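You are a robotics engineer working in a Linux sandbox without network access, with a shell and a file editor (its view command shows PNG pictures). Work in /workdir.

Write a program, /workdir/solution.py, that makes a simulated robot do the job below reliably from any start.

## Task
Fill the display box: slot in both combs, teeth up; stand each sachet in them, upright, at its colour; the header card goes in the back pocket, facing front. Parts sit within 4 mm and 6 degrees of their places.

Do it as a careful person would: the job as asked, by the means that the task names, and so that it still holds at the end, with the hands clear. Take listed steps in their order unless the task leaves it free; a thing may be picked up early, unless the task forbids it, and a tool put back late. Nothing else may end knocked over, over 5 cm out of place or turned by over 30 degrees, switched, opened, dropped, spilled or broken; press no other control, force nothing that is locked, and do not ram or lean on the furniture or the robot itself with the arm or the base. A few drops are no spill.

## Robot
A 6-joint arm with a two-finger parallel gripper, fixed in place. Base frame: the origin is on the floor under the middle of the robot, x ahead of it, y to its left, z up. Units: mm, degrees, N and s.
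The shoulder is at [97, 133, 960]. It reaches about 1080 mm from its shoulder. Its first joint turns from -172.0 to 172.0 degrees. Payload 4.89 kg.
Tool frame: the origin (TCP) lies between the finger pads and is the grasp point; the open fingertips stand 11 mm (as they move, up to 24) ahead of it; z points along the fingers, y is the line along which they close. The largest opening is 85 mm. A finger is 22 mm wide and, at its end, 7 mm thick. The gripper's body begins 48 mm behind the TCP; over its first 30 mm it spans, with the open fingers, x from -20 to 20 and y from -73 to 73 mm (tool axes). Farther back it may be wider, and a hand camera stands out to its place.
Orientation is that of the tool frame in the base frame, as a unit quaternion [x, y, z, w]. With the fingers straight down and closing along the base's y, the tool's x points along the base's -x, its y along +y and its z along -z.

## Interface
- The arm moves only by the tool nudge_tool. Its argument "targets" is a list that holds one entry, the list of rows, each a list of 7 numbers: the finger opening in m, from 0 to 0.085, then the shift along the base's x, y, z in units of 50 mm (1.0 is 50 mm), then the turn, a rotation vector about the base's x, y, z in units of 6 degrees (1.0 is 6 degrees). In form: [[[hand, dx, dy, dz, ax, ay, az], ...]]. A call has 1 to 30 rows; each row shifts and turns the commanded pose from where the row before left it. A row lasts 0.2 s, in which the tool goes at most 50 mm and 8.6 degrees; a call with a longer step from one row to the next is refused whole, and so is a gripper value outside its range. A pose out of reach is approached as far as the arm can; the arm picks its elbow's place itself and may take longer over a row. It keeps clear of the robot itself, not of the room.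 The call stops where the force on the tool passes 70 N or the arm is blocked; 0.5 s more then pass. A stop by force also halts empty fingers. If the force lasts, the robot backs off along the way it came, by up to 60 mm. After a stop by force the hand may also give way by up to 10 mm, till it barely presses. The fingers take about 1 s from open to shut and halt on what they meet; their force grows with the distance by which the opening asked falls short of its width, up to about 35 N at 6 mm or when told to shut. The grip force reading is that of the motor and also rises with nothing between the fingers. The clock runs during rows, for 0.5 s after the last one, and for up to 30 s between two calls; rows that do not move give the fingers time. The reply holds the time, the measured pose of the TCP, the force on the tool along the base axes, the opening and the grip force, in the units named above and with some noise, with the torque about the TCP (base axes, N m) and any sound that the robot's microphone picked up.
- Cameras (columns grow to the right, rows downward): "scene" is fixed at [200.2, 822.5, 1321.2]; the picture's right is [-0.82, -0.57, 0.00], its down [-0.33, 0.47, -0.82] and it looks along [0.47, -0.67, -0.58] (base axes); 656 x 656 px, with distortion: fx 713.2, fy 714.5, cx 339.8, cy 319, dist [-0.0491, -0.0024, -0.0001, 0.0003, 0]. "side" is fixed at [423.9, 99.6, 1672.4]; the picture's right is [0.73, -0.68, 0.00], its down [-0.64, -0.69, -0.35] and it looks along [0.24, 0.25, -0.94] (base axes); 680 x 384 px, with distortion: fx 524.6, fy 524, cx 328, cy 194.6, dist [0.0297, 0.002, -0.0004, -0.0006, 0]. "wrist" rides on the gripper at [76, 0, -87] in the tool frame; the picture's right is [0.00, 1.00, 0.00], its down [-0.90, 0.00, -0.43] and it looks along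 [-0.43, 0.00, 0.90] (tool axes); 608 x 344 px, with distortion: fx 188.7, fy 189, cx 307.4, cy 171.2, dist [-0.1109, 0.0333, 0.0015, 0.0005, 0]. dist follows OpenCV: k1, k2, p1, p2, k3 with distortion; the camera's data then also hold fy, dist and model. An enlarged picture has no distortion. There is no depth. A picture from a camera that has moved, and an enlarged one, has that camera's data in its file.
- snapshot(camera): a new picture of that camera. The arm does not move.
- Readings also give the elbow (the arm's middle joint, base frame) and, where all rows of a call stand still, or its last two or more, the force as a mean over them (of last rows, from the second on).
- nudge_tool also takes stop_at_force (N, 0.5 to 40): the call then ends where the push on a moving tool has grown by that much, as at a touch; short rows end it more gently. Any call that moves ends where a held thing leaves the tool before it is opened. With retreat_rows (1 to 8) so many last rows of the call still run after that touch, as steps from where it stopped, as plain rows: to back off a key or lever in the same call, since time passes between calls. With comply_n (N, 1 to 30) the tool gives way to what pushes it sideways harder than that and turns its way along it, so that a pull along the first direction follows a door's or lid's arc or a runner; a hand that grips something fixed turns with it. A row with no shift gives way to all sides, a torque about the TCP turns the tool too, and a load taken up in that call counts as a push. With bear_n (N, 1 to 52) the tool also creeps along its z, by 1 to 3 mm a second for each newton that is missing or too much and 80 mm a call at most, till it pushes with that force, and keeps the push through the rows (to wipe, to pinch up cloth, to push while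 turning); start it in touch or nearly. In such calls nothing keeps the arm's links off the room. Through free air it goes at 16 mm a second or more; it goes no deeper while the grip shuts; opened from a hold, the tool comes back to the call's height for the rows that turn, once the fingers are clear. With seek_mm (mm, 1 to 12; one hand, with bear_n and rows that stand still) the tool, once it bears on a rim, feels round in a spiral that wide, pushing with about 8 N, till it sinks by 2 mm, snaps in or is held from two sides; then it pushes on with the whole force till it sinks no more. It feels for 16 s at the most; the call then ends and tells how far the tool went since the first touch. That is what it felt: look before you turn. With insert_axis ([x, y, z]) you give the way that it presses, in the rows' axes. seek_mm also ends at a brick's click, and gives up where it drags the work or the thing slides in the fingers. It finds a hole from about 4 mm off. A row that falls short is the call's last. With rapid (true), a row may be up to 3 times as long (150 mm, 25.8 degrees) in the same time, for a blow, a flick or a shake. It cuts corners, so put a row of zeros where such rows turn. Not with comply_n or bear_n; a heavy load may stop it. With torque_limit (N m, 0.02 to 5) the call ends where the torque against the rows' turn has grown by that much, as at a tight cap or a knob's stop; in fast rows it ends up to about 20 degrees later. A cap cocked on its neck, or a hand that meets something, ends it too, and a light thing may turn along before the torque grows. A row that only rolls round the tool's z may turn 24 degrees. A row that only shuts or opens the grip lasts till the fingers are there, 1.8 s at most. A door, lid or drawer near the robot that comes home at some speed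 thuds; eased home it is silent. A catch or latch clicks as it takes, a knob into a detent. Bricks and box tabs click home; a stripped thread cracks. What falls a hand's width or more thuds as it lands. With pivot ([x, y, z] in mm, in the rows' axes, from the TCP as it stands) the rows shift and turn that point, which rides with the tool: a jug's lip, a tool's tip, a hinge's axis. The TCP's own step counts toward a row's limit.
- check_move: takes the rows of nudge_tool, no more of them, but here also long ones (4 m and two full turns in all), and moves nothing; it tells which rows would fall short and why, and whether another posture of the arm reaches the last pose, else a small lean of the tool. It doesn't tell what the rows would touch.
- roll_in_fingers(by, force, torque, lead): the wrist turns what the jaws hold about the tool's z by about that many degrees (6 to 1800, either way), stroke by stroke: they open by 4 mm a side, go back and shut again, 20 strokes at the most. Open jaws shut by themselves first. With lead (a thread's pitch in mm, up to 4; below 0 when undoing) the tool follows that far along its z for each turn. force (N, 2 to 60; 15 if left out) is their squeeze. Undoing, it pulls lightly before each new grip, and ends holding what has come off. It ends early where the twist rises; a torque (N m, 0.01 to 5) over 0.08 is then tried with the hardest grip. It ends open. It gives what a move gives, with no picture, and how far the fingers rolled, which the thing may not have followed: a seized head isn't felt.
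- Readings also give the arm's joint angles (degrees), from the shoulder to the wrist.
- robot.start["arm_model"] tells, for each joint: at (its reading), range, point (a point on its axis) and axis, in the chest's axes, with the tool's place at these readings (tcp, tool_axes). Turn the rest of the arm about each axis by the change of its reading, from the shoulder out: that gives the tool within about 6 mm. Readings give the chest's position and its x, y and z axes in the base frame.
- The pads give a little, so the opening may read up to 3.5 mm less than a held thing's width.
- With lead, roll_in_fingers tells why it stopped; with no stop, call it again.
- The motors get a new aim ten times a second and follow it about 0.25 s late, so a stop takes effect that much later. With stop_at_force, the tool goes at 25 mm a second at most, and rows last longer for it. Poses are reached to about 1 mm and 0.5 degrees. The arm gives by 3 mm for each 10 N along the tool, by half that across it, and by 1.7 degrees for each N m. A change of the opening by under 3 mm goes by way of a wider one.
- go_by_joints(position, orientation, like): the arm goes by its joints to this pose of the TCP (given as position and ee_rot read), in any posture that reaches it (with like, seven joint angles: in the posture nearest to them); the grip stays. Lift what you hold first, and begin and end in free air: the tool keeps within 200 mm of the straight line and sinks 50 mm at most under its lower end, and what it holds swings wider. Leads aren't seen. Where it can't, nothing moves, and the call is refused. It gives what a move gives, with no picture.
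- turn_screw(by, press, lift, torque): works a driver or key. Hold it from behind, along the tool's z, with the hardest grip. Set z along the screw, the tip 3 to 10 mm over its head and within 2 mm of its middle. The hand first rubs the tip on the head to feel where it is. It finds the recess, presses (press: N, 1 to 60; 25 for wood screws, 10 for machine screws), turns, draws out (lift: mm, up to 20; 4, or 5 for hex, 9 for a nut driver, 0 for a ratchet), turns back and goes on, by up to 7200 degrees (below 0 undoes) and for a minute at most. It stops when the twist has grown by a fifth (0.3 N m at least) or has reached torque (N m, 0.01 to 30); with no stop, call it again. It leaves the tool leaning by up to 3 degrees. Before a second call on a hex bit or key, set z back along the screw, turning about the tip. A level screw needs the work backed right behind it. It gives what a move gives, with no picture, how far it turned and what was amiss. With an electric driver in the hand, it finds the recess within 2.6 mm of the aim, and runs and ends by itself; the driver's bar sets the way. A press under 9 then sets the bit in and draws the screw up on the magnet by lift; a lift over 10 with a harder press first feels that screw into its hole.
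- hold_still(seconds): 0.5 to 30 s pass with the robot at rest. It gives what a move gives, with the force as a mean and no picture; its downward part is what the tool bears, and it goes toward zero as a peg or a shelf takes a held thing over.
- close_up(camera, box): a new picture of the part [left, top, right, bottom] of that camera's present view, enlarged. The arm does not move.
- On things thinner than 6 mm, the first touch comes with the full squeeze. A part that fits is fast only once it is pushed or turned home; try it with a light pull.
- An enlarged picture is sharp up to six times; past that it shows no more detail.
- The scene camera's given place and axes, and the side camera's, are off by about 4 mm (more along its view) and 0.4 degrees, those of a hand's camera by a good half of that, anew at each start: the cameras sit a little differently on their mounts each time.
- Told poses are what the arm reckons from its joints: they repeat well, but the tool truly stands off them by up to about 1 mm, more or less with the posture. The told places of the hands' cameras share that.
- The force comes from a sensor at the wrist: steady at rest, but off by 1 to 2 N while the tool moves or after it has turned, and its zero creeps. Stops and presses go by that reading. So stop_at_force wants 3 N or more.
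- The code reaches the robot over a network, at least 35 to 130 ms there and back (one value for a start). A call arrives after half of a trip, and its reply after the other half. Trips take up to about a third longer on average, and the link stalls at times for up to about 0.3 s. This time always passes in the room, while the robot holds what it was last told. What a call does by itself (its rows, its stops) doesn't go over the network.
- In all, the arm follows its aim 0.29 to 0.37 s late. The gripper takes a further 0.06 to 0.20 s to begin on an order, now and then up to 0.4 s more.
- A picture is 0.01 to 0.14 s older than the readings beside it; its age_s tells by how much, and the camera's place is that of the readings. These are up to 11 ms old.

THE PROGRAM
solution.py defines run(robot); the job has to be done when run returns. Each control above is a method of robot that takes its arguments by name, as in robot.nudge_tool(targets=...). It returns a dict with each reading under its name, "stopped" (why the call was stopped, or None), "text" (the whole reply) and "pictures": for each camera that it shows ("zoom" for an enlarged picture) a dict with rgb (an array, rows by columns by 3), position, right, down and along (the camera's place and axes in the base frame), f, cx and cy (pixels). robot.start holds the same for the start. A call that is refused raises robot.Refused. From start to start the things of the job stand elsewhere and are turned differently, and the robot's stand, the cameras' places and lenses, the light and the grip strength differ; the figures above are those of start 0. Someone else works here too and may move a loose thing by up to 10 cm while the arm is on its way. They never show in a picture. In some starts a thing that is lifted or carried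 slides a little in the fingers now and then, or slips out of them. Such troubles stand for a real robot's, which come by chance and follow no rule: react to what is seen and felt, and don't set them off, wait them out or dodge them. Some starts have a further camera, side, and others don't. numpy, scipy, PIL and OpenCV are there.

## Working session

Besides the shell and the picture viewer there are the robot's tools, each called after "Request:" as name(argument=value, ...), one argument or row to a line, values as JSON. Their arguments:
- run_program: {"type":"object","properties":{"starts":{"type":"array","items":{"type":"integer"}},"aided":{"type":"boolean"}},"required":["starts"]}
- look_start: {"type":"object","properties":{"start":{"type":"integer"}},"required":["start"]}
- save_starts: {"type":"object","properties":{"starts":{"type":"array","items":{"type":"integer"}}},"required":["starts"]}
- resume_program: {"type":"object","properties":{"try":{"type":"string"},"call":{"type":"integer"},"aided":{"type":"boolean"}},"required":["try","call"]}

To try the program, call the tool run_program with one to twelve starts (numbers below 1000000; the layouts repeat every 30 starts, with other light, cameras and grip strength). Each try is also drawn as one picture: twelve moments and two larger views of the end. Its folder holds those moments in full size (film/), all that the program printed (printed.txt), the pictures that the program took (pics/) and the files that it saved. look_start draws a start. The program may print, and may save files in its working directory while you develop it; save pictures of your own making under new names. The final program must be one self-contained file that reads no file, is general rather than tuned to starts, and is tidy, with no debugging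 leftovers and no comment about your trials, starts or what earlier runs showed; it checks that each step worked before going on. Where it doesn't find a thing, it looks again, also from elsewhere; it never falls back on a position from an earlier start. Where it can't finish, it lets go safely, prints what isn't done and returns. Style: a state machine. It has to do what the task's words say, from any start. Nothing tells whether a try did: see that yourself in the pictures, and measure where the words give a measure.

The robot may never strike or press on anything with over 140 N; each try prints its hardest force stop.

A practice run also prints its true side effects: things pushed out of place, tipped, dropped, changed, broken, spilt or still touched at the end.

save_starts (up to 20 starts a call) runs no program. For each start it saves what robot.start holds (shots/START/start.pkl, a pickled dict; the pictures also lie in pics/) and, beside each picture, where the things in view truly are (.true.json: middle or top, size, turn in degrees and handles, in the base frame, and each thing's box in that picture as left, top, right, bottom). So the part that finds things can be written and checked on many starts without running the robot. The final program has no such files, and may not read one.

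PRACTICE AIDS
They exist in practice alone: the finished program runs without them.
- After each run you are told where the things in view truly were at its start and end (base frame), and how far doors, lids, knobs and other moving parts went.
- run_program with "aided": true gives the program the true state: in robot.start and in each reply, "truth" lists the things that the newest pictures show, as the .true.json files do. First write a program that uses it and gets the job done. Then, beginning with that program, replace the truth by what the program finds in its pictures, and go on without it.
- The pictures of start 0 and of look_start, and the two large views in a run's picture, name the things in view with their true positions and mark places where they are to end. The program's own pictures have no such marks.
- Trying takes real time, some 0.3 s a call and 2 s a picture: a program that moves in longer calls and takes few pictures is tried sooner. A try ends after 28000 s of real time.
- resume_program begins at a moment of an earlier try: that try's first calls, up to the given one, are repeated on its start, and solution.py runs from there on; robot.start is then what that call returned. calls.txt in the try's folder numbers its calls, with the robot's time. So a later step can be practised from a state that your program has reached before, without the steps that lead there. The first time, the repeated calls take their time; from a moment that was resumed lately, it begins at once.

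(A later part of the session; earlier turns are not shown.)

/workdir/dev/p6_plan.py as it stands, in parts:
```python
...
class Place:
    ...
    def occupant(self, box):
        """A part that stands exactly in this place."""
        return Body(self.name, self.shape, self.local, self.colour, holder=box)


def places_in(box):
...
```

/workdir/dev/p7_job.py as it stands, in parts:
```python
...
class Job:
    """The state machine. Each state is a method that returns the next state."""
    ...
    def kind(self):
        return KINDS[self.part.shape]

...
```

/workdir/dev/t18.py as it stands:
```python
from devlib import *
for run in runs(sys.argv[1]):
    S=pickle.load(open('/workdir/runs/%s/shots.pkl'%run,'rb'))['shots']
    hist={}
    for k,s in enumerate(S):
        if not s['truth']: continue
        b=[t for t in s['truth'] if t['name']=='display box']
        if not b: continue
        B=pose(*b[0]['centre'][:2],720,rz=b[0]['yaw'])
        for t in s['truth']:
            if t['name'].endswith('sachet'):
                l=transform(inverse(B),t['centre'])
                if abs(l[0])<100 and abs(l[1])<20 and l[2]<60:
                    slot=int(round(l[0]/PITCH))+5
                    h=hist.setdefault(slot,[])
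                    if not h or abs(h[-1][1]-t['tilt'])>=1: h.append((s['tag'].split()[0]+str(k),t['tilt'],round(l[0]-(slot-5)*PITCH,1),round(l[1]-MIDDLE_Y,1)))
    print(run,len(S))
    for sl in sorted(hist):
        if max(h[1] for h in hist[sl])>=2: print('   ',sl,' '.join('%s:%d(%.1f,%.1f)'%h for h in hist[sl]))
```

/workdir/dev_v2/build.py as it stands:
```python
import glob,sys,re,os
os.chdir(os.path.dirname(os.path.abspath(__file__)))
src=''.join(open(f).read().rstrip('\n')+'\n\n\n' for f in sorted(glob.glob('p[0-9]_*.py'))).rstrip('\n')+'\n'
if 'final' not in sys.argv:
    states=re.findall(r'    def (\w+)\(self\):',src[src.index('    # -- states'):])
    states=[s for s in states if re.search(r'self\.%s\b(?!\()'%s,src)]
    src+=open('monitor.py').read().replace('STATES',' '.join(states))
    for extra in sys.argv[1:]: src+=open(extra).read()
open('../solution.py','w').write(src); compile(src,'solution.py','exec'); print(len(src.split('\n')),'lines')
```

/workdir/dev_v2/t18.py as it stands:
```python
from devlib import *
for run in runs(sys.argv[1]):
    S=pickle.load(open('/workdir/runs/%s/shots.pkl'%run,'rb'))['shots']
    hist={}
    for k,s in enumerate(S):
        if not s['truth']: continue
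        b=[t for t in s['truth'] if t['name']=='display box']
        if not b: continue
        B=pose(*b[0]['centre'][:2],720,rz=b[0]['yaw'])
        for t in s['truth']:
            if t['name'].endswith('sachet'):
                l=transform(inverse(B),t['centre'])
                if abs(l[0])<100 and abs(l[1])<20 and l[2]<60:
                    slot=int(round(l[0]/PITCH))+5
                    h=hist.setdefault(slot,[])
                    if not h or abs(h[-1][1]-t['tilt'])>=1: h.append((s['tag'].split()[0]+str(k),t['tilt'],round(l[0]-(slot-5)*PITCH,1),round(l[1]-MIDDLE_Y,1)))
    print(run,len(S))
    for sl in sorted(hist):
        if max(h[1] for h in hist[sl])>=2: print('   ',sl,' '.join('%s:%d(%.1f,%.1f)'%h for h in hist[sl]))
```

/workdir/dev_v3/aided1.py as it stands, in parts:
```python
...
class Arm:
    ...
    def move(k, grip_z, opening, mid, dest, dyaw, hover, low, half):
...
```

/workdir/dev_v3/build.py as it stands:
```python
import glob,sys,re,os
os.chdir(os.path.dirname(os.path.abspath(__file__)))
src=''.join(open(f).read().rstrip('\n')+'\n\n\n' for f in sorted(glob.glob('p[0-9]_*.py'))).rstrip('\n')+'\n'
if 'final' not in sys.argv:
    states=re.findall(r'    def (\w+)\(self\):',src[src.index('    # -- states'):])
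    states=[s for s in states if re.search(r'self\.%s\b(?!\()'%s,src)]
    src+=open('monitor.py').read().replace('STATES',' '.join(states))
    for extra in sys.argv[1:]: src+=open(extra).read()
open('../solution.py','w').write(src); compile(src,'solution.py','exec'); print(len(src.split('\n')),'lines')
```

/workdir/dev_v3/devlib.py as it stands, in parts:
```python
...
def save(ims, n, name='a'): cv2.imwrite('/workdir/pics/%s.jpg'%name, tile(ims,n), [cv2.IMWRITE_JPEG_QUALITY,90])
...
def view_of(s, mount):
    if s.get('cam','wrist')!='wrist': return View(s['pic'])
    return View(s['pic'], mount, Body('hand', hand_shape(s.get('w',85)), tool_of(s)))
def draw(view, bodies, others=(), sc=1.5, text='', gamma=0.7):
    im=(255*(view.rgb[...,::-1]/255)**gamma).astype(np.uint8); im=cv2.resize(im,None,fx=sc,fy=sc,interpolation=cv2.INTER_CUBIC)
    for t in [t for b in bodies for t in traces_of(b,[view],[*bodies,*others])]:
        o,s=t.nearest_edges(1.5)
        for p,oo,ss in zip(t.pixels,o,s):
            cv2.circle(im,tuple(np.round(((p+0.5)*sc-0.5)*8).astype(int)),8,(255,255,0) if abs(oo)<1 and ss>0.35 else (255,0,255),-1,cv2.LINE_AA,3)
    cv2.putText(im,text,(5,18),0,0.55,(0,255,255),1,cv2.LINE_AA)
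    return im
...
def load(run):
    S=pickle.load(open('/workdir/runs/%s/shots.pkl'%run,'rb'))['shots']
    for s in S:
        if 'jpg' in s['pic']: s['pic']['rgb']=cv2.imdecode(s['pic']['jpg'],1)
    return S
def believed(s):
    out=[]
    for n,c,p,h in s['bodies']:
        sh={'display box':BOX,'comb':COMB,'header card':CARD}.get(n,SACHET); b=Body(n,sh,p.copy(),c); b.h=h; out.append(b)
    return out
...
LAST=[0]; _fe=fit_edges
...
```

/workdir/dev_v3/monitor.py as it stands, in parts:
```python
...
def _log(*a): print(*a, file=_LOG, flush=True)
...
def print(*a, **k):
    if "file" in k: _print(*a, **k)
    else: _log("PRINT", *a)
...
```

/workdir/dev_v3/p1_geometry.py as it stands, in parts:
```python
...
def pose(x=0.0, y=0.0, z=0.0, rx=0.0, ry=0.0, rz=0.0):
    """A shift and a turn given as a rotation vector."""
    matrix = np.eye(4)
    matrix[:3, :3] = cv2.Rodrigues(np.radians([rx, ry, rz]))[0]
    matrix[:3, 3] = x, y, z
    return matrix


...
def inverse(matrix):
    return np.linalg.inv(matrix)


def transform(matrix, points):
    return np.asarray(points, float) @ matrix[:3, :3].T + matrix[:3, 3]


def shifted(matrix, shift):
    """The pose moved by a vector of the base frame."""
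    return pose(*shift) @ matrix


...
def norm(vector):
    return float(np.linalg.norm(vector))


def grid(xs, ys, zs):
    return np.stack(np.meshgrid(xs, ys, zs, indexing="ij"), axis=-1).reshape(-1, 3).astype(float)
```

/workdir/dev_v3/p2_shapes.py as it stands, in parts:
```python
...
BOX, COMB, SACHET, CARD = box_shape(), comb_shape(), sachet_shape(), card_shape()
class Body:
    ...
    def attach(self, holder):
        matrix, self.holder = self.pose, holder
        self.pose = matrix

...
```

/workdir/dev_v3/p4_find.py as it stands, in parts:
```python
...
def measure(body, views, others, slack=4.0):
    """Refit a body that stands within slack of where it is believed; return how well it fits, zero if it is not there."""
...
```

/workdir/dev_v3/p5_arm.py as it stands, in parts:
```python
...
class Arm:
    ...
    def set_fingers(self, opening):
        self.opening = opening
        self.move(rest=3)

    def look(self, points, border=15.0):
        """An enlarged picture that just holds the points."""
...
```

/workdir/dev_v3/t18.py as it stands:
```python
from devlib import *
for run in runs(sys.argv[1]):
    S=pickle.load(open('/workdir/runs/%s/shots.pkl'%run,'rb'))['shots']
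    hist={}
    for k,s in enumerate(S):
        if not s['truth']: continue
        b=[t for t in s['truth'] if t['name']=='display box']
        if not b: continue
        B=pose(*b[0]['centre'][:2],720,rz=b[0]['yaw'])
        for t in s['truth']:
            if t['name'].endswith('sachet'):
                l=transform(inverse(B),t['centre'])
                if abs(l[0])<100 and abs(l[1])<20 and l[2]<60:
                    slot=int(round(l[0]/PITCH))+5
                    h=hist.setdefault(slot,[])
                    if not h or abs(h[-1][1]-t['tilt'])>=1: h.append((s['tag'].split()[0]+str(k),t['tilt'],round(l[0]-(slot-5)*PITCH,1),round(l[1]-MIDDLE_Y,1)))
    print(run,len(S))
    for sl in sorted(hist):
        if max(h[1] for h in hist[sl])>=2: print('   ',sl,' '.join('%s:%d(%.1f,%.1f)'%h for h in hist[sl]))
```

```bash
cd /workdir/runs && sed -n 640,735p 015_start52/log.txt | grep -v miss | cut -c1-170; echo; sed -n 590,632p 015_start4/log.txt | grep -v miss| cut -c1-170; echo; sed -n 605,675p 015_start65/log.txt | grep -v miss| cut -c1-170
```

```text
STATE check header card | header card cpu 34
    #258 t467 n17 d[-29.2 -32.1  61.6] -> [839.6, 416.9, 959.1] F[-0.8, 1.1, 0.1] T[-0.11, -0.15, 0.01] w9.9 q7 -25 
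    #259 shot 68 f 605
  fit display box v1 agree 0.40 colour 0.93 moved [-0.  -0.1  0.  -0.  -0.   0.4] err [2.6 0.2 0.2] yaw 0.0 tilt 0/0.0
  fit header card v1 agree 0.89 colour 0.94 moved [-3.3  0.5 -0.5  0.5 -0.   0.1] err [-0.3  1.  -0.4] yaw -0.3 tilt 1/0.5
STATE choose header card | header card cpu 34
STATE inspect header card | header card cpu 34
    #260 t469 n4 d[-5.4 -1.  41.6] -> [834.1, 416.0, 1000.6] F[-0.7, 0.8, 0.1] T[-0.06, -0.13, -0.01] w85.3 q7 -25 
    #261 shot 69 f 213
  fit display box v1 agree 0.75 colour 0.95 moved [-0.6 -0.7  0.   0.  -0.   0.4] err [ 2.  -0.4  0.2] yaw 0.1 tilt 0/0.0
    #262 t470 n5 d[-56.6  36.1 -41.2] -> [777.8, 452.0, 959.4] F[-1.3, 0.6, 0.3] T[-0.03, -0.22, 0.02] w85.3 q7 -22 
    #263 shot 70 f 451
    #264 t472 n6 d[  93.3 -101.4    0.7] -> [871.3, 350.6, 960.6] F[-1.1, 1.2, -0.1] T[-0.12, -0.19, 0.01] w85.3 q7 -30 
    #265 shot 71 f 452
  fit comb v2 agree 0.61 colour 0.30 moved [-1.9  0.7 -0.2  0.1 -0.   0.1] err [ 0.8  0.1 -0.5] yaw 0.2 tilt 0/0.1
  fit comb v2 agree 0.83 colour 0.32 moved [-2.1  0.3 -0.2  0.1 -0.   0.3] err [ 0.  -0.2 -0.6] yaw 0.4 tilt 0/0.1
  fit green sachet v2 agree 0.70 colour 1.00 moved [-0.   1.5  0.  -0.9 -0.  -0.1] err [-0.3 -0.6 -0.3] yaw -0.0 tilt 0/0.9
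  fit green sachet v2 agree 0.81 colour 1.00 moved [ 0.8 -0.1  0.1 -5.5 -0.  -0.2] err [-0.2  0.1 -0.4] yaw -0.1 tilt 4/5.5
  fit green sachet v2 agree 0.75 colour 0.78 moved [0.1 4.1 1.2 1.5 0.  0.7] err [-0.  -0.   0.8] yaw -0.2 tilt 0/1.5
  fit yellow sachet v2 agree 0.81 colour 0.83 moved [-0.3  2.3  0.4  0.3  0.  -0.1] err [-0.5  0.2  0.1] yaw 0.0 tilt 0/0.3
  fit yellow sachet v2 agree 0.71 colour 0.86 moved [ 0.8  1.4  0.2 -4.  -0.   0.1] err [-0.   0.  -0.2] yaw 0.2 tilt 5/4.0
  fit yellow sachet v2 agree 0.49 colour 0.52 moved [ 0.4  1.3  0.3 -0.3 -0.  -0.4] err [ 1.   0.1 -0. ] yaw -0.3 tilt 0/0.3
    #266 t478 n16 d[-38.6  40.9 -44.7] -> [831.6, 391.3, 915.4] F[-1.4, 0.9, 0.4] T[-0.03, -0.31, 0.03] w85.3 q7 63 
    #267 shot 72 f 606
  fit display box v1 agree 1.00 colour 0.82 moved [-0.   0.5  0.   0.  -0.   0. ] err [2.  0.1 0.2] yaw 0.1 tilt 0/0.0
  fit yellow sachet v1 agree 0.49 colour 1.00 moved [-0.7  2.1  0.5 -0.   0.  -0.4] err [0.4 0.6 0.2] yaw -0.3 tilt 0/0.0
    #268 t484 n28 d[ 14.7 -13.7   0.1] -> [847.6, 377.8, 915.8] F[-0.1, 1.0, -0.4] T[-0.12, 0.0, 0.0] w85.3 q7 -118 
    #269 shot 73 f 606
  fit display box v1 agree 1.00 colour 0.00 moved [ 0.   0.1 -0.  -0.  -0.  -0. ] err [2.  0.2 0.2] yaw 0.1 tilt 0/0.0
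  fit yellow sachet v1 agree 0.49 colour 0.21 moved [-0.8  1.9  0.1  0.1  0.  -0.3] err [ 0.3  0.3 -0.2] yaw -0.2 tilt 0/0.1
  fit red sachet v2 agree 0.62 colour 0.99 moved [0.1 2.3 0.2 0.4 0.  0.1] err [-0.1  0.3 -0.1] yaw 0.2 tilt 0/0.4
  fit red sachet v2 agree 0.57 colour 1.00 moved [-0.6  4.3  0.4  2.2  0.  -0.1] err [-0.   1.6  0.1] yaw -0.0 tilt 0/2.2
  fit red sachet v2 agree 0.63 colour 1.00 moved [ 0.3  2.9 -0.1  0.9 -0.1  0. ] err [ 0.1  0.2 -0.4] yaw 0.1 tilt 0/0.9
  fit header card v2 agree 0.98 colour 0.83 moved [-2.   0.7 -0.5  0.6 -0.  -0.4] err [-0.1  0.8 -0.3] yaw -0.3 tilt 1/0.6
STATE survey header card | header card cpu 37
    #270 t490 n21 d[-216.4  171.4   54. ] -> [631.3, 549.3, 969.7] F[-1.1, 1.6, -0.2] T[-0.16, -0.23, 0.01] w85.3 q7 24 
    #271 shot 74 f 175
    #272 t492 n6 d[ -21.2 -191.     0. ] -> [610.2, 358.3, 969.1] F[-0.6, 1.5, 0.2] T[-0.14, -0.14, 0.01] w85.3 q7 11 
    #273 shot 75 f 175
    #274 t495 n9 d[ 198.1 -197.8    0.1] -> [808.9, 160.1, 969.5] F[-1.1, 1.4, 0.3] T[-0.13, -0.23, 0.02] w85.3 q7 -8 
    #275 shot 76 f 175
    #276 t497 n6 d[141.4  -4.6   1.8] -> [949.9, 155.0, 971.4] F[-0.6, 0.9, 0.4] T[-0.06, -0.15, -0.01] w85.3 q7 -9 
    #277 shot 77 f 175
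    #278 t502 n18 d[-481.6  400.5   -1.8] -> [467.8, 555.3, 969.5] F[-1.2, 1.2, -0.5] T[-0.09, -0.24, 0.02] w85.3 q7 33 
    #279 shot 78 f 175
    #280 t504 n9 d[261.7   7.5   0. ] -> [730.1, 563.2, 969.4] F[-1.1, 1.4, 0.2] T[-0.13, -0.22, 0.01] w85.3 q7 21 
    #281 shot 79 f 175
    #282 t508 n9 d[  42.6 -240.3    0.1] -> [772.4, 322.9, 969.7] F[-0.9, 1.7, 0.7] T[-0.17, -0.19, 0.03] w85.3 q7 4 
    #283 shot 80 f 175
    #284 t511 n11 d[ 183.5 -304.1    1.6] -> [956.2, 18.3, 971.0] F[-1.4, 1.5, 0.3] T[-0.14, -0.25, 0.0] w85.3 q7 -18 
    #285 shot 81 f 175
STATE choose header card | header card cpu 40
STATE survey header card | header card cpu 40
    #286 t516 n20 d[-349.6  554.7   48.4] -> [606.8, 573.3, 1019.7] F[-0.8, 1.0, -1.2] T[-0.1, -0.14, 0.0] w85.3 q7 -43 
    #287 shot 82 f 175
    #288 t518 n6 d[ -21.1 -190.9    0. ] -> [586.1, 381.3, 1019.5] F[-0.6, 1.0, -0.3] T[-0.1, -0.09, 0.01] w85.3 q7 -56 
    #289 shot 83 f 175
    #290 t521 n9 d[ 198.  -197.5    0. ] -> [783.9, 184.8, 1019.3] F[-1.1, 1.0, -0.7] T[-0.11, -0.17, 0.01] w85.3 q7 -76 
    #291 shot 84 f 175
    #292 t523 n6 d[141.2  -4.8  -0.3] -> [925.0, 179.9, 1019.3] F[-0.8, 0.8, -0.2] T[-0.07, -0.14, -0.01] w85.3 q7 -77 
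    #293 shot 85 f 175
  fit yellow sachet v4 agree 0.66 colour 0.45 moved [ 2.8  8.7  0.4 -0.1  0.  -1.4] err [ 13.    3.5 -11.9] yaw -1.4 tilt 0/0.1
    #294 t528 n18 d[-481.2  400.4    0.4] -> [443.1, 579.8, 1020.0] F[-0.5, 0.7, -0.2] T[-0.05, -0.09, 0.0] w85.3 q7 -34 
    #295 shot 86 f 175
    #296 t530 n9 d[253.9   0.6   0.5] -> [697.5, 580.0, 1020.2] F[-0.7, 1.1, -0.5] T[-0.12, -0.11, 0.0] w85.3 q7 -47 
    #297 shot 87 f 175
  fit yellow sachet v6 agree 0.65 colour 0.63 moved [-5.   2.9 -0.1 -5.  -0.   2.8] err [ -1.6  -0.4 -12.6] yaw -0.2 tilt 0/5.0
STATE choose header card | header card cpu 42
STATE approach yellow sachet | yellow sachet in slot 6 cpu 42
  grip None
PRINT approach: no grip on the yellow sachet reaches its place
STATE recover yellow sachet | yellow sachet in slot 6 cpu 42
    #298 t533 n1 d[ 0.1 -0.6 -0.1] -> [697.2, 580.2, 1020.4] F[-1.1, 0.7, -0.4] T[-0.06, -0.18, 0.0] w85.3 q7 -47 
    #299 t535 n8 d[ 136.2 -164.1  -19.4] -> [833.9, 415.1, 1000.9] F[-1.4, 0.9, -0.1] T[-0.07, -0.23, 0.0] w85.3 q7 -26 

    #233 t421 n16 d[ -8.5 -20.7 -50.5] -> [630.4, 482.6, 908.7] F[5.7, 4.1, 0.9] T[-0.58, 0.86, -0.11] w50.1 q7 54 
    #234 shot 63 f 302
  fit header card v2 agree 0.76 colour 0.76 moved [-0.4  0.5 -1.4 -0.1  0.  -0.1] err [ 0.6  0.  -0.8] yaw -0.4 tilt 2/0.4
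STATE grasp header card | header card cpu 33
    #235 t423 n4 d[ 22.8  56.2 -10.9] -> [653.6, 539.0, 897.1] F[6.5, 3.6, 0.6] T[-0.52, 0.94, -0.1] w50.1 q7 56 
    #236 t426 n5 d[  0.    0.  -49.8] -> [653.6, 539.0, 847.8] F[-0.1, 0.2, 0.1] T[-0.02, 0.02, 0.01] w50.1 q7 56 
    #237 t428 n3 d[0. 0. 0.] -> [653.6, 538.9, 847.6] F[-0.1, 0.0, 0.5] T[-0.03, 0.04, 0.0] w2.9 q7 56 
STATE lift header card | header card cpu 33
    #238 t430 n4 d[ 0.  0. 30.] -> [653.6, 538.7, 877.5] F[-0.4, 0.3, -0.8] T[-0.02, -0.05, -0.01] w2.9 q7 56 
    #239 t431 n2 d[ 0.1  0.2 28.1] -> [653.4, 538.7, 905.2] F[-0.2, 0.5, -0.6] T[-0.04, -0.02, -0.02] w2.9 q7 56 
STATE carry header card | header card cpu 33
    #240 t434 n10 d[ 205.3 -129.3   68.4] -> [858.3, 410.5, 974.5] F[2.2, 1.3, 0.1] T[-0.16, 0.36, -0.05] w2.9 q7 63 
    #241 shot 64 f 343
  fit display box v1 agree 0.91 colour 1.00 moved [-0.1 -0.3  0.  -0.  -0.  -0. ] err [ 0.3 -0.2 -0.1] yaw 0.1 tilt 0/0.0
STATE insert header card | header card cpu 33
    #242 t438 n6 d[ -2.9  14.5 -39.6] -> [855.0, 423.7, 934.1] F[-0.5, 0.2, -0.1] T[-0.03, -0.07, 0.01] w2.9 q7 66 
    #243 shot 65 f 315
  fit display box v1 agree 0.88 colour 1.00 moved [-0.1  0.1  0.  -0.   0.   0. ] err [ 0.2 -0.1 -0.1] yaw 0.1 tilt 0/0.0
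    #244 t439 n1 d[0.3 0.4 0.1] -> [856.1, 424.6, 934.2] F[0.0, 0.1, 0.1] T[0.0, 0.01, 0.01] w2.9 q7 66 
    #245 t445 n30 d[ -0.    0.  -35.6] -> [855.6, 424.9, 905.0] F[-0.5, 0.3, 1.6] T[-0.11, -0.15, 0.02] w2.9 q7 66 stopped in row 29: the force on the tool changed by as 
    #246 t449 n15 d[ 6.7 -6.4 -5.2] -> [862.6, 418.3, 899.5] F[-0.1, 0.3, -0.6] T[-0.03, -0.03, 0.01] w2.9 q7 64 
    #247 t453 n17 d[ -0.1   0.1 -20.4] -> [862.5, 418.4, 879.9] F[0.5, 0.1, 0.8] T[0.0, 0.05, 0.01] w2.9 q7 64 
    #248 t455 n12 d[ -0.1   0.  -34.1] -> [862.6, 419.0, 874.3] F[0.2, -0.2, 0.0] T[0.04, 0.0, -0.01] w2.9 q7 64 stopped in row 5: the force on the tool changed by as muc
STATE release header card | header card cpu 33
    #249 t456 n3 d[0. 0. 0.] -> [862.5, 419.0, 874.3] F[0.1, 0.2, -0.3] T[-0.02, 0.02, -0.01] w10.0 q7 64 
    #250 t458 n4 d[ 0.1  0.2 50. ] -> [862.2, 419.3, 924.1] F[0.1, -1.2, -0.8] T[0.18, 0.02, -0.01] w10.0 q7 64 
STATE check header card | header card cpu 33
PRINT check: there is no free way for the hand
STATE recover header card | header card cpu 33
    #251 t459 n1 d[-2.8 -1.2 -0.2] -> [860.2, 417.9, 923.9] F[0.2, -0.3, -0.1] T[0.05, 0.03, -0.02] w10.0 q7 64 
    #252 t463 n16 d[-23.5 -27.8  76.1] -> [836.5, 390.5, 999.7] F[-8.2, -4.8, -2.6] T[0.67, -1.2, 0.03] w10.0 q7 -28 

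    #239 t433 n6 d[ -0.    0.3 -50. ] -> [687.4, 608.8, 848.1] F[0.2, -0.8, -0.3] T[0.09, 0.0, 0.03] w50.0 q7 -104 
    #240 t435 n3 d[0. 0. 0.] -> [687.3, 608.8, 848.3] F[-0.7, -0.1, 0.3] T[0.03, -0.05, 0.02] w2.7 q7 -104 
STATE lift header card | header card cpu 38
    #241 t437 n4 d[ 0.  0. 30.] -> [687.6, 608.8, 878.1] F[-0.6, 0.3, -0.3] T[-0.02, -0.08, -0.02] w2.7 q7 -104 
    #242 t438 n2 d[-0.2  0.7 27.6] -> [686.9, 609.5, 905.1] F[0.6, -0.2, -0.7] T[0.01, 0.02, -0.03] w2.7 q7 -104 
STATE carry header card | header card cpu 38
    #243 t440 n9 d[ 191.6 -139.3   68.2] -> [878.3, 470.4, 973.6] F[0.4, 0.5, -0.1] T[-0.06, 0.06, -0.05] w2.7 q7 -108 
    #244 shot 65 f 363
  fit display box v1 agree 1.00 colour 1.00 moved [ 0.4 -0.1  0.   0.  -0.   0. ] err [ 0.2 -0.1 -0.6] yaw 0.0 tilt 0/0.0
STATE insert header card | header card cpu 38
    #245 t443 n6 d[ -4.8  11.8 -42.5] -> [873.0, 483.1, 930.8] F[-0.8, 0.2, 0.5] T[0.05, -0.02, 0.06] w2.7 q7 -107 
    #246 shot 66 f 331
  fit display box v1 agree 1.00 colour 1.00 moved [ 0.   0.2  0.  -0.  -0.   0.2] err [ 0.2  0.1 -0.6] yaw 0.2 tilt 0/0.0
    #247 t444 n1 d[ 0.1 -0.1  0.1] -> [873.1, 482.9, 930.8] F[-0.2, 0.0, 0.6] T[0.07, 0.04, 0.02] w2.7 q7 -107 
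    #248 t451 n30 d[  1.4   1.2 -35.5] -> [873.6, 482.5, 895.1] F[-0.6, 0.0, -1.2] T[-0.07, -0.14, 0.05] w2.7 q7 -107 
    #249 t453 n7 d[ 0.3  0.3 -8.3] -> [873.6, 482.5, 893.4] F[-0.3, -0.7, 1.4] T[0.13, 0.0, 0.06] w2.7 q7 -107 stopped in row 5: the force on the tool changed by as much 
    #250 t456 n15 d[ 7.3 -5.1 -2. ] -> [881.0, 477.0, 890.6] F[0.2, 0.3, -0.1] T[-0.04, 0.02, -0.06] w2.7 q7 -108 
    #251 t458 n10 d[ -0.    0.1 -12. ] -> [880.8, 476.9, 888.5] F[-0.2, 0.1, 0.7] T[0.01, -0.05, 0.01] w2.7 q7 -108 stopped in row 6: the force on the tool changed by as 
PRINT the header card caught on the way in
    #252 t460 n5 d[-7.1  5.5 42.5] -> [874.2, 482.6, 930.3] F[-0.5, -0.4, -1.1] T[0.01, -0.1, 0.09] w2.7 q7 -108 
STATE insert header card | header card cpu 38
    #253 t461 n2 d[-0.1 -0.   0.2] -> [874.2, 482.7, 930.7] F[-0.2, 0.1, 0.1] T[0.0, 0.01, 0.0] w2.7 q7 -108 
    #254 shot 67 f 330
  fit display box v1 agree 1.00 colour 1.00 moved [ 0.   0.   0.  -0.  -0.   0.1] err [ 0.2  0.1 -0.6] yaw 0.3 tilt 0/0.0
    #255 t462 n1 d[-0.2 -0.   0.1] -> [874.2, 482.7, 930.7] F[0.2, 0.4, -0.1] T[-0.04, 0.02, -0.05] w2.7 q7 -108 
    #256 t469 n30 d[  1.2   1.3 -35.4] -> [874.0, 482.2, 895.3] F[0.0, -0.4, 1.0] T[0.13, 0.1, 0.04] w2.7 q7 -108 
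    #257 t471 n7 d[ 0.3  0.3 -8.3] -> [874.5, 482.7, 892.7] F[1.5, -0.1, 0.6] T[0.08, 0.08, -0.06] w2.7 q7 -108 stopped in row 6: the force on the tool changed by as much
    #258 t474 n15 d[ 6.4 -5.2 -2. ] -> [880.7, 477.4, 890.2] F[-1.4, 0.6, -1.3] T[-0.15, -0.23, -0.01] w2.7 q7 -108 
    #259 t476 n10 d[  0.    0.  -11.3] -> [880.6, 477.0, 888.5] F[0.6, 0.0, 0.8] T[0.05, 0.02, -0.01] w2.7 q7 -108 stopped in row 6: the force on the tool changed by as m
PRINT the header card caught on the way in
    #260 t478 n5 d[-7.   5.5 42.6] -> [873.4, 482.5, 930.5] F[-0.1, -0.4, 0.2] T[0.09, 0.01, 0.05] w2.7 q7 -108 
STATE insert header card | header card cpu 39
    #261 t479 n2 d[ 0.  -0.   0.1] -> [873.4, 482.5, 930.4] F[0.2, 0.2, -0.3] T[-0.04, 0.02, -0.02] w2.7 q7 -108 
    #262 shot 68 f 329
  fit display box v1 agree 1.00 colour 1.00 moved [-0.1 -0.3  0.  -0.   0.   0.1] err [-0.6  0.5 -0.6] yaw 0.5 tilt 0/0.0
    #263 t480 n1 d[0.2 0.5 0.2] -> [873.3, 482.7, 931.3] F[0.4, 0.4, -0.5] T[-0.07, 0.03, -0.06] w2.7 q7 -108 
    #264 t487 n30 d[  1.4   1.4 -35.6] -> [873.4, 483.0, 894.6] F[1.0, 0.1, 0.2] T[0.03, 0.14, -0.05] w2.7 q7 -108 
    #265 t489 n7 d[ 0.3  0.3 -8.3] -> [873.6, 483.2, 886.3] F[-0.8, -0.1, 0.5] T[0.08, -0.07, 0.08] w2.7 q7 -108 
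    #266 t493 n15 d[ 7.4 -5.2 -4. ] -> [881.4, 477.7, 882.0] F[0.7, 0.1, -0.7] T[-0.04, 0.04, -0.05] w2.7 q7 -108 
    #267 t494 n3 d[-0.1  0.1 -2.9] -> [881.3, 477.8, 879.4] F[-0.2, -0.6, -0.1] T[0.08, -0.07, 0.07] w2.7 q7 -108 
    #268 t496 n4 d[ -0.1   0.1 -11.3] -> [881.6, 477.9, 868.3] F[0.7, 1.2, 0.2] T[-0.19, -0.02, -0.09] w2.7 q7 -108 
STATE release header card | header card cpu 39
    #269 t497 n3 d[0. 0. 0.] -> [881.6, 477.9, 868.2] F[0.2, 0.7, -1.2] T[-0.14, -0.07, -0.04] w10.0 q7 -108 
    #270 t498 n4 d[-3.  -3.2 49.8] -> [877.9, 473.9, 917.9] F[0.1, -0.4, -1.6] T[-0.03, -0.09, 0.0] w10.0 q7 -108 
STATE check header card | header card cpu 39
    #271 t502 n17 d[-18.2 -50.   41.7] -> [860.8, 423.9, 959.9] F[3.5, 0.0, 1.6] T[-0.14, 0.6, 0.11] w10.0 q7 -26 
    #272 shot 69 f 606
  fit display box v1 agree 0.03 colour 0.61 moved [-0.5 -0.7  0.  -0.   0.   0.1] err [ 1.7 -0.3 -0.6] yaw -0.4 tilt 0/0.0
  fit header card v1 agree 1.00 colour 0.98 moved [-3.5  0.3 -0.8 -0.8 -0.   0.1] err [-0.4  0.9 -1.4] yaw -0.4 tilt 1/0.8
STATE choose header card | header card cpu 39
```

```bash
cd /workdir/dev && cat devlib.py | head -60; python3 t18.py 015 | head -40; grep -A3 "STATE release .*sachet" ../runs/015_start47/log.txt | grep "#" | cut -c1-120 | head -8
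```

```text
import pickle, glob, sys, time, os
D=os.path.dirname(os.path.abspath(__file__))
for f in sorted(glob.glob(D+'/p[0-9]_*.py')): exec(compile(open(f).read(), f, 'exec'))
np.set_printoptions(precision=2, suppress=True, linewidth=170)
def tile(ims, n):
    h=max(i.shape[0] for i in ims)+4; w=max(i.shape[1] for i in ims)+4
    o=np.zeros(((len(ims)+n-1)//n*h,n*w,3),np.uint8)
    for k,i in enumerate(ims): o[k//n*h:k//n*h+i.shape[0],k%n*w:k%n*w+i.shape[1]]=i
    return o
def save(ims, n, name='a'): cv2.imwrite('/workdir/pics/%s.jpg'%name, tile(ims,n), [cv2.IMWRITE_JPEG_QUALITY,90])
def tool_of(s):
    T=pose(*s['p']); T[:3,:3]=Rotation.from_quat(s['q']).as_matrix(); return T
def view_of(s, mount):
    if s.get('cam','wrist')!='wrist': return View(s['pic'])
    return View(s['pic'], mount, Body('hand', hand_shape(s.get('w',85)), tool_of(s)))
def draw(view, bodies, others=(), sc=1.5, text='', gamma=0.7):
    im=(255*(view.rgb[...,::-1]/255)**gamma).astype(np.uint8); im=cv2.resize(im,None,fx=sc,fy=sc,interpolation=cv2.INTER_CUBIC)
    for t in [t for b in bodies for t in traces_of(b,[view],[*bodies,*others])]:
        o,s=t.nearest_edges(1.5)
        for p,oo,ss in zip(t.pixels,o,s):
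            cv2.circle(im,tuple(np.round(((p+0.5)*sc-0.5)*8).astype(int)),8,(255,255,0) if abs(oo)<1 and ss>0.35 else (255,0,255),-1,cv2.LINE_AA,3)
    cv2.putText(im,text,(5,18),0,0.55,(0,255,255),1,cv2.LINE_AA)
    return im
def bodies_of(truth):
    out=[]
    for t in truth:
        n=t['name']
        if 'yaw' not in t: continue
        sh={'display box':BOX,'card comb':COMB,'header card':CARD}.get(n); yaw=t['yaw']; col=None
        if n.endswith(' sachet'): sh=SACHET; col={'mint':'green','chamomile':'yellow','hibiscus':'red'}[n.split()[0]]
        if sh is None: continue
        z=720 if n.endswith(('rack','box')) else t['centre'][2]-sh.size[2]/2
        out.append(Body(n,sh,pose(*t['centre'][:2],z,0,0,yaw),col))
    return out
def load(run):
    S=pickle.load(open('/workdir/runs/%s/shots.pkl'%run,'rb'))['shots']
    for s in S:
        if 'jpg' in s['pic']: s['pic']['rgb']=cv2.imdecode(s['pic']['jpg'],1)
    return S
def believed(s):
    out=[]
    for n,c,p,h in s['bodies']:
        sh={'display box':BOX,'comb':COMB,'header card':CARD}.get(n,SACHET); b=Body(n,sh,p.copy(),c); b.h=h; out.append(b)
    return out
NAMES={"comb": "card comb", "green sachet": "mint sachet", "yellow sachet": "chamomile sachet", "red sachet": "hibiscus sachet"}
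def true_of(b,truth):
    c=transform(b.pose,b.shape.size*(0,0,.5)); T=[t for t in truth if t['name']==NAMES.get(b.name,b.name) and 'yaw' in t]
    if not T: return np.full(3,np.nan),np.nan,np.nan
    t=min(T,key=lambda t:norm(t['centre']-c))
    return (c-t['centre'])@pose(rz=heading(b.pose))[:3,:3], wrapped(heading(b.pose)-t['yaw'],180), t['tilt']
LAST=[0]; _fe=fit_edges
def fit_edges(*a): LAST[0]=_fe(*a); return LAST[0]
def runs(n): return sorted((r[14:] for r in glob.glob('/workdir/runs/%s_start*'%n)),key=lambda r:int(r.split('start')[1]))
015_start1 81
    5 check54:0(0.9,0.5) check58:5(-1.2,-0.3)
015_start4 78
    1 check29:0(0.7,1.2) check33:3(-1.4,0.6) check41:0(0.7,1.2) check45:3(-2.1,1.3) check53:0(-0.0,0.5)
    4 check41:0(0.1,0.1) check45:5(-2.7,0.2)
    5 check45:0(-0.8,0.5) check49:4(-2.2,0.5) recover66:5(-2.2,0.5)
    6 check49:0(0.5,1.5) check53:3(-1.7,0.8) recover66:0(-0.2,0.8)
015_start43 73
    1 check29:0(1.1,0.1) check33:3(-1.7,0.5) check37:0(-0.3,0.3)
    2 check33:0(0.3,-0.3) check37:5(-2.5,0.1)
    5 check46:0(0.1,-1.0) check50:3(-1.3,-0.8)
015_start46 72
    1 check29:0(0.3,-1.0) check33:3(-2.0,-1.2) check37:0(0.3,-1.0)
    3 check37:0(0.5,-0.0) check41:5(-1.7,-0.2)
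    5 check45:0(-0.4,-1.0) check49:5(-1.8,-0.7)
    7 check53:0(0.0,-2.3) check57:4(-1.4,-1.9)
015_start47 72
    7 check53:0(-0.4,-0.2) check57:5(-1.8,-0.2)
    8 check57:0(-0.6,-0.2) check61:3(-2.0,-0.2) check66:4(-2.7,0.5)
015_start50 74
    1 check29:0(0.1,0.4) check33:4(-1.3,0.4) check67:3(-2.7,0.3)
015_start52 129
    2 check35:0(0.6,1.2) check39:5(-2.3,1.2) check68:4(-1.6,0.5)
    5 check47:0(-0.0,1.2) check51:5(-1.4,1.2)
015_start57 72
    2 check33:0(0.4,0.6) check37:3(-1.0,0.6) check57:0(-0.3,1.3)
015_start59 73
    1 check29:0(1.5,0.4) check33:5(-1.3,0.4) check66:4(-2.0,-0.4)
    8 check57:0(0.9,0.9) check61:3(0.2,1.6) check66:0(1.6,0.2)
015_start65 77
    2 check33:0(0.6,-0.2) check37:3(-0.9,-0.2) check58:0(0.6,-0.2)
    3 check37:0(1.1,0.5) check41:3(-1.0,1.2) check58:0(1.1,0.5)
015_start73 75
    1 check31:0(0.3,-0.5) check35:3(-1.1,-0.3) check60:0(0.3,-0.5)
015_start78 74
    1 check29:0(0.0,0.5) check33:3(-1.4,0.5)
    6 check49:0(0.5,0.5) check53:5(-0.9,0.5) check61:4(-1.6,-0.2) check66:5(-1.6,-0.2)
    8 check57:0(0.9,-0.2) check61:5(-2.0,-0.2)
    #83 t143 n3 d[0. 0. 0.] -> [627.7, 441.8, 814.2] F[0.4, -0.2, 0.0] T[0.03, 0.06, -0.01] w8.0 q7 -18 
    #84 t144 n4 d[ 0.1  0.1 50. ] -> [627.8, 442.0, 864.3] F[0.2, 0.0, -0.4] T[0.0, 0.03, -0.02] w8.0 q7 -18 
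    #101 t173 n3 d[0. 0. 0.] -> [643.8, 427.4, 814.6] F[-0.1, -0.2, -0.5] T[0.01, -0.01, -0.01] w8.0 q7 -20 
    #102 t174 n4 d[ 0.1 -0.1 50. ] -> [643.5, 427.6, 864.1] F[-0.4, 0.4, -0.7] T[-0.07, -0.05, -0.04] w8.0 q7 -20 
    #119 t204 n3 d[0. 0. 0.] -> [658.4, 412.5, 812.9] F[0.3, -0.1, -0.1] T[0.02, 0.05, 0.0] w8.0 q7 -21 
    #120 t205 n4 d[-0.3  0.  50. ] -> [658.0, 412.3, 862.2] F[-0.5, -0.1, -0.8] T[-0.01, -0.07, -0.02] w8.0 q7 -21 
    #137 t235 n3 d[0. 0. 0.] -> [673.7, 397.3, 814.9] F[-0.3, 0.3, 0.2] T[-0.04, -0.04, -0.01] w8.0 q7 -23 
    #138 t236 n4 d[-0.   0.1 50. ] -> [673.1, 397.2, 864.8] F[0.0, 0.0, -0.3] T[-0.02, -0.01, -0.04] w8.0 q7 -23 
```

```bash
cd /workdir/dev && cat > x_lean.py <<'E'

_let_go = Job.let_go
def _lg(self):
    if self.part.shape is not SACHET: return _let_go(self)
    def shot(tag):
        self.arm.look(transform(self.arm.pose, grid((-10, 10), (-35, 35), (-20, 30))))
        B = self.box.pose
        _log("LEAN", tag, sorted((round(float(transform(inverse(B), t["centre"])[0]), 1), t["tilt"]) for t in _TRUTH[0] if t["name"].endswith(" sachet") and abs(transform(inverse(B), t["centre"])[1]) < 20 and abs(transform(inverse(B), t["centre"])[0]) < 110))
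    shot("seated")
    self.arm.set_fingers(self.kind.release); shot("open")
    self.part.attach(None)
    self.arm.move(shifted(self.arm.aim, 50 * self.part.pose[:3, 2]), step=15); shot("up")
    if len(self.filled) >= 7: raise SystemExit
Job.let_go = _lg
_run = Job.run
def _r(self):
    try: _run(self)
    except SystemExit: pass
Job.run = _r
E
python3 build.py x_lean.py
cat > t25.py <<'E'
from devlib import *
S=load('015_start52'); ims=[]
for k in (71,72,73):
    s=S[k]; v=view_of(s,s['mount']); B=believed(s); box=B[0]
    p=[pl for pl in places_in(box) if 'slot 6' in pl.name][0].occupant(box)
    O=[b for b in B if not (b.shape is SACHET and norm(b.pose[:3,3]-p.pose[:3,3])<10)]
    measure(p,[v],O); print(LAST)
    ims.append(draw(v,[p],O,1.2,str(k)))
save(ims,2)
E
python3 t25.py
```

```text
1516 lines
[0.5701996060060129]
[0.49221309314573036]
[0.5090001708619668]
```

Request:
run_program(
  starts=[4,46],
  aided=true,
)

```text
start 4: the program ran to its end; ended at 310 s after 194 calls; force stops 0; side effects: none; picture: runs/016_start4/film.png
truly, at the start (base frame, mm): display box middle [824.0, 370.0, 748.0], turned -44.0 degrees; card comb middle [705.0, 274.0, 745.0], turned -43.0 degrees; card comb middle [729.0, 300.0, 745.0], turned -43.0 degrees; mint sachet middle [898.0, 223.0, 764.0], turned 56.0 degrees; mint sachet middle [557.0, 454.0, 764.0], turned 56.0 degrees; mint sachet middle [976.0, 172.0, 764.0], turned 56.0 degrees; chamomile sachet middle [608.0, 420.0, 764.0], turned 56.0 degrees; chamomile sachet middle [950.0, 189.0, 764.0], turned 56.0 degrees; chamomile sachet middle [531.0, 472.0, 764.0], turned 56.0 degrees; hibiscus sachet middle [924.0, 206.0, 764.0], turned 56.0 degrees; hibiscus sachet middle [583.0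, 437.0, 764.0], turned 56.0 degrees; hibiscus sachet middle [634.0, 402.0, 764.0], turned 56.0 degrees; header card middle [653.0, 539.0, 791.0], turned -22.0 degrees
truly, at the end (base frame, mm): display box middle [822.0, 372.0, 748.0], turned -44.0 degrees; card comb middle [840.0, 391.0, 745.0], turned -44.0 degrees; card comb middle [798.0, 348.0, 745.0], turned -44.0 degrees; mint sachet middle [789.0, 399.0, 776.0], turned 46.0 degrees; mint sachet middle [758.0, 429.0, 776.0], turned 46.0 degrees; mint sachet middle [773.0, 414.0, 776.0], turned 46.0 degrees; chamomile sachet middle [803.0, 386.0, 776.0], turned 46.0 degrees; chamomile sachet middle [835.0, 354.0, 776.0], turned 46.0 degrees; chamomile sachet middle [818.0, 371.0, 776.0], turned 46.0 degrees; hibiscus sachet middle [925.0, 205.0, 764.0], turned 57.0 degrees; hibiscus sachet middle [584.0, 436.0, 764.0], turned 55.0 degrees; hibiscus sachet middle [635.0, 401.0, 764.0], turned 55.0 degrees; header card middle [653.0, 539.0, 791.0], turned -22.0 degrees; comb rack middle [716.0, 287.0, 728.0], turned 48.0 degrees; sachet rack middle [938.0, 196.0, 734.0], turned -33.0 degrees; crimping iron cord middle [914.0, 575.0, 729.0]

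start 46: the program ran to its end; ended at 371 s after 238 calls; force stops 0; side effects: none; picture: runs/016_start46/film.png
truly, at the start (base frame, mm): display box middle [782.0, 460.0, 748.0], turned 148.0 degrees; card comb middle [670.0, 349.0, 745.0], turned -42.0 degrees; card comb middle [694.0, 375.0, 745.0], turned -42.0 degrees; mint sachet middle [857.0, 314.0, 764.0], turned 35.0 degrees; mint sachet middle [493.0, 595.0, 764.0], turned 48.0 degrees; mint sachet middle [910.0, 238.0, 764.0], turned 35.0 degrees; chamomile sachet middle [539.0, 553.0, 764.0], turned 48.0 degrees; chamomile sachet middle [892.0, 263.0, 764.0], turned 35.0 degrees; chamomile sachet middle [470.0, 615.0, 764.0], turned 48.0 degrees; hibiscus sachet middle [874.0, 289.0, 764.0], turned 35.0 degrees; hibiscus sachet middle [516.0, 574.0, 764.0], turned 48.0 degrees; hibiscus sachet middle [562.0, 532.0, 764.0], turned 48.0 degrees; header card middle [627.0, 606.0, 791.0], turned -40.0 degrees; sachet rack middle [516.0, 574.0, 734.0], turned -42.0 degrees; comb rack middle [682.0, 362.0, 728.0], turned 48.0 degrees; card rack middle [626.0, 605.0, 733.0], turned 50.0 degrees
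truly, at the end (base frame, mm): display box middle [779.0, 462.0, 748.0], turned 148.0 degrees; card comb middle [766.0, 440.0, 745.0], turned -32.0 degrees; card comb middle [798.0, 491.0, 745.0], turned -32.0 degrees; mint sachet middle [837.0, 429.0, 776.0], turned 58.0 degrees; mint sachet middle [818.0, 443.0, 776.0], turned 58.0 degrees; mint sachet middle [854.0, 420.0, 776.0], turned 58.0 degrees; chamomile sachet middle [763.0, 478.0, 776.0], turned 58.0 degrees; chamomile sachet middle [783.0, 465.0, 776.0], turned 58.0 degrees; chamomile sachet middle [800.0, 454.0, 776.0], turned 58.0 degrees; hibiscus sachet middle [874.0, 289.0, 764.0], turned 35.0 degrees; hibiscus sachet middle [517.0, 573.0, 764.0], turned 48.0 degrees; hibiscus sachet middle [562.0, 532.0, 764.0], turned 48.0 degrees; header card middle [627.0, 606.0, 791.0], turned -40.0 degrees; comb rack middle [682.0, 362.0, 728.0], turned 48.0 degrees; card rack middle [626.0, 605.0, 733.0], turned 50.0 degrees; crimping iron cord middle [843.0, 645.0, 729.0]
truly, parts that move: crimping iron jaw turns from 16 (shut) to 0 (open) degrees: 16 at the start, 16 to 16 on the way, 16 at the end
```

View /workdir/pics/a.jpg

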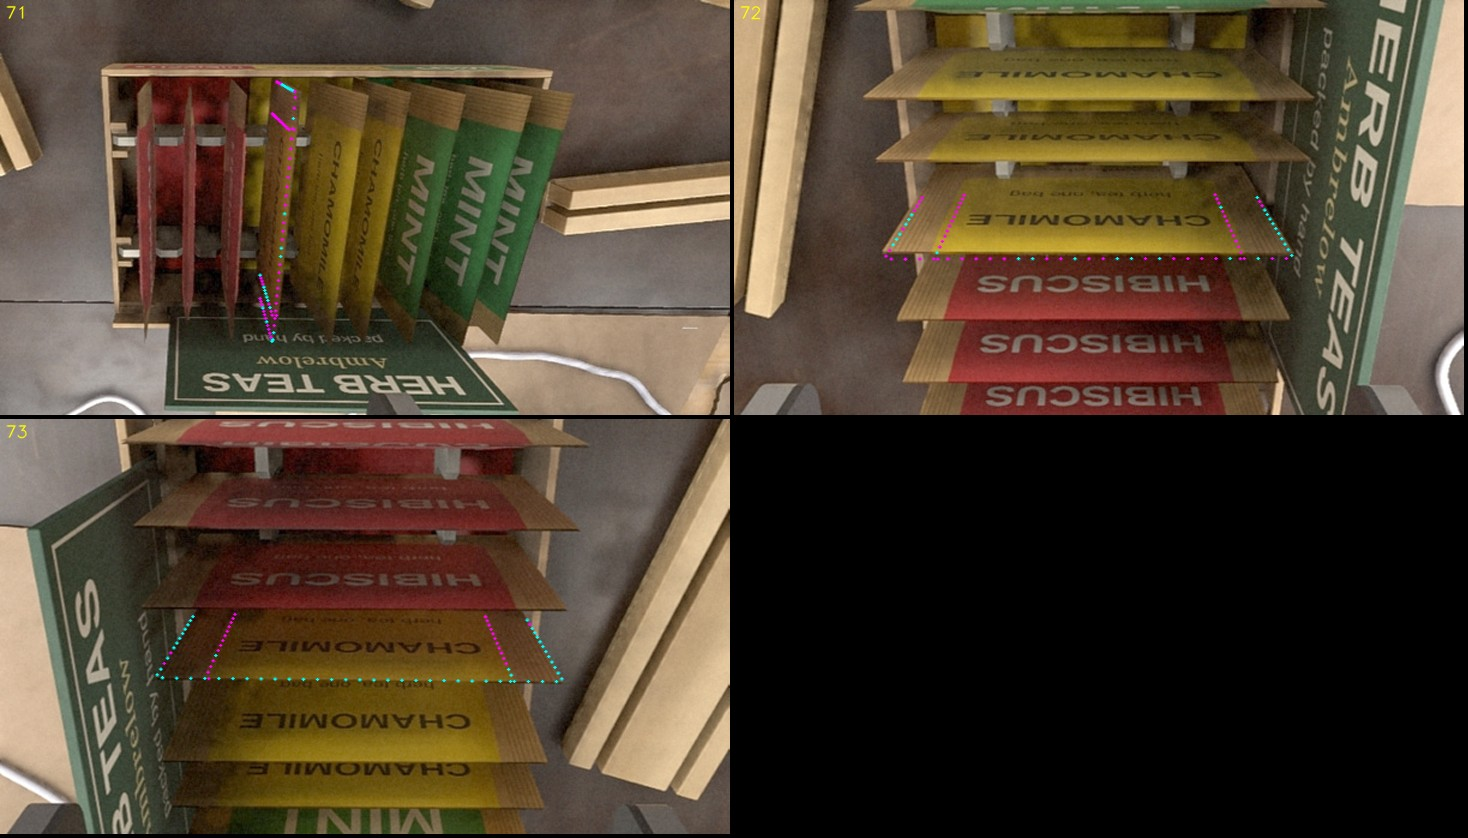

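```bash
cd /workdir/dev && grep LEAN ../runs/016_start*/log.txt | cut -c13-150 | awk 'NR%1==0' | sed 's/log.txt:LEAN//' | tail -42; cat > t26.py <<'E'
from devlib import *
S=load('016_start4'); ims=[]
for s in [s for s in S if s['tag'].startswith('release')][3:15]:
    if len(ims)<6 : ims.append((255*(s['pic']['rgb'][...,::-1]/255)**0.7).astype(np.uint8))
save(ims,3)
E
python3 t26.py; grep -h "fit .*sachet v[12] " ../runs/01[345]*/log.txt | awk '{c=$2; a=$6; h[c" "int(a*10)/10]++} END {for (k in h) print k, h[k]}' | sort | tr '\n' ';'
```

```text
start4/ seated [(-85.9, 0)]
start4/ open [(-85.9, 0)]
start4/ up [(-85.9, 0)]
start4/ seated [(-85.7, 0), (-64.5, 0)]
start4/ open [(-85.7, 0), (-64.5, 0)]
start4/ up [(-85.7, 0), (-64.5, 0)]
start4/ seated [(-86.0, 0), (-64.8, 0), (-42.8, 0)]
start4/ open [(-86.0, 0), (-64.8, 0), (-42.8, 0)]
start4/ up [(-86.0, 0), (-64.8, 0), (-42.8, 0)]
start4/ seated [(-85.9, 0), (-64.7, 0), (-42.8, 0), (-21.6, 0)]
start4/ open [(-85.9, 0), (-64.7, 0), (-42.8, 0), (-21.6, 0)]
start4/ up [(-85.9, 0), (-64.7, 0), (-42.8, 0), (-21.6, 0)]
start4/ seated [(-85.7, 0), (-63.8, 0), (-42.5, 0), (-21.3, 0), (0.6, 0)]
start4/ open [(-87.1, 0), (-65.2, 0), (-43.9, 0), (-24.1, 5), (-0.8, 0)]
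start4/ up [(-87.1, 0), (-65.2, 0), (-43.9, 0), (-24.1, 5), (-0.8, 0)]
start4/ seated [(-85.6, 0), (-64.4, 0), (-42.5, 0), (-23.4, 5), (-0.8, 0), (21.9, 0)]
start4/ open [(-85.6, 0), (-64.4, 0), (-42.5, 0), (-23.4, 5), (-2.2, 5), (21.9, 0)]
start4/ up [(-85.6, 0), (-64.4, 0), (-42.5, 0), (-23.4, 5), (-2.2, 5), (21.9, 0)]
start46/ seated [(-85.4, 0)]
start46/ open [(-85.4, 0)]
start46/ up [(-85.4, 0)]
start46/ seated [(-84.9, 0), (-64.3, 3)]
start46/ open [(-87.6, 3), (-64.5, 0)]
start46/ up [(-87.6, 3), (-64.5, 0)]
start46/ seated [(-87.5, 3), (-64.5, 0), (-42.6, 0)]
start46/ open [(-87.5, 3), (-65.3, 3), (-42.6, 1)]
start46/ up [(-87.5, 3), (-65.3, 3), (-42.6, 0)]
start46/ seated [(-85.3, 0), (-66.1, 3), (-42.6, 0), (-21.5, 0)]
start46/ open [(-85.3, 0), (-66.1, 3), (-42.6, 0), (-21.5, 0)]
start46/ up [(-85.3, 0), (-66.1, 3), (-42.6, 0), (-21.5, 0)]
start46/ seated [(-86.2, 0), (-66.2, 3), (-42.6, 0), (-21.5, 0), (0.1, 0)]
start46/ open [(-85.4, 0), (-66.2, 3), (-42.6, 0), (-21.5, 0), (0.1, 0)]
start46/ up [(-85.4, 0), (-66.2, 3), (-42.6, 0), (-21.5, 0), (0.1, 0)]
start46/ seated [(-85.3, 0), (-66.2, 3), (-42.6, 0), (-21.5, 0), (0.1, 0), (21.7, 0)]
start46/ open [(-85.3, 0), (-66.2, 3), (-42.6, 0), (-21.5, 0), (-1.3, 3), (22.6, 0)]
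start46/ up [(-85.3, 0), (-66.2, 3), (-42.6, 0), (-21.5, 0), (-1.3, 3), (22.6, 0)]
green 0.4 1;green 0.5 12;green 0.6 23;green 0.7 65;green 0.8 101;green 0.9 125;green 1 4;red 0.5 7;red 0.6 40;red 0.7 57;red 0.8 88;red 0.9 127;red 1 1;yellow 0.4 6;yellow 0.5 4;yellow 0.6 38;yellow 0.7 154;yellow 0.8 82;yellow 0.9 58;yellow 1 6;
```

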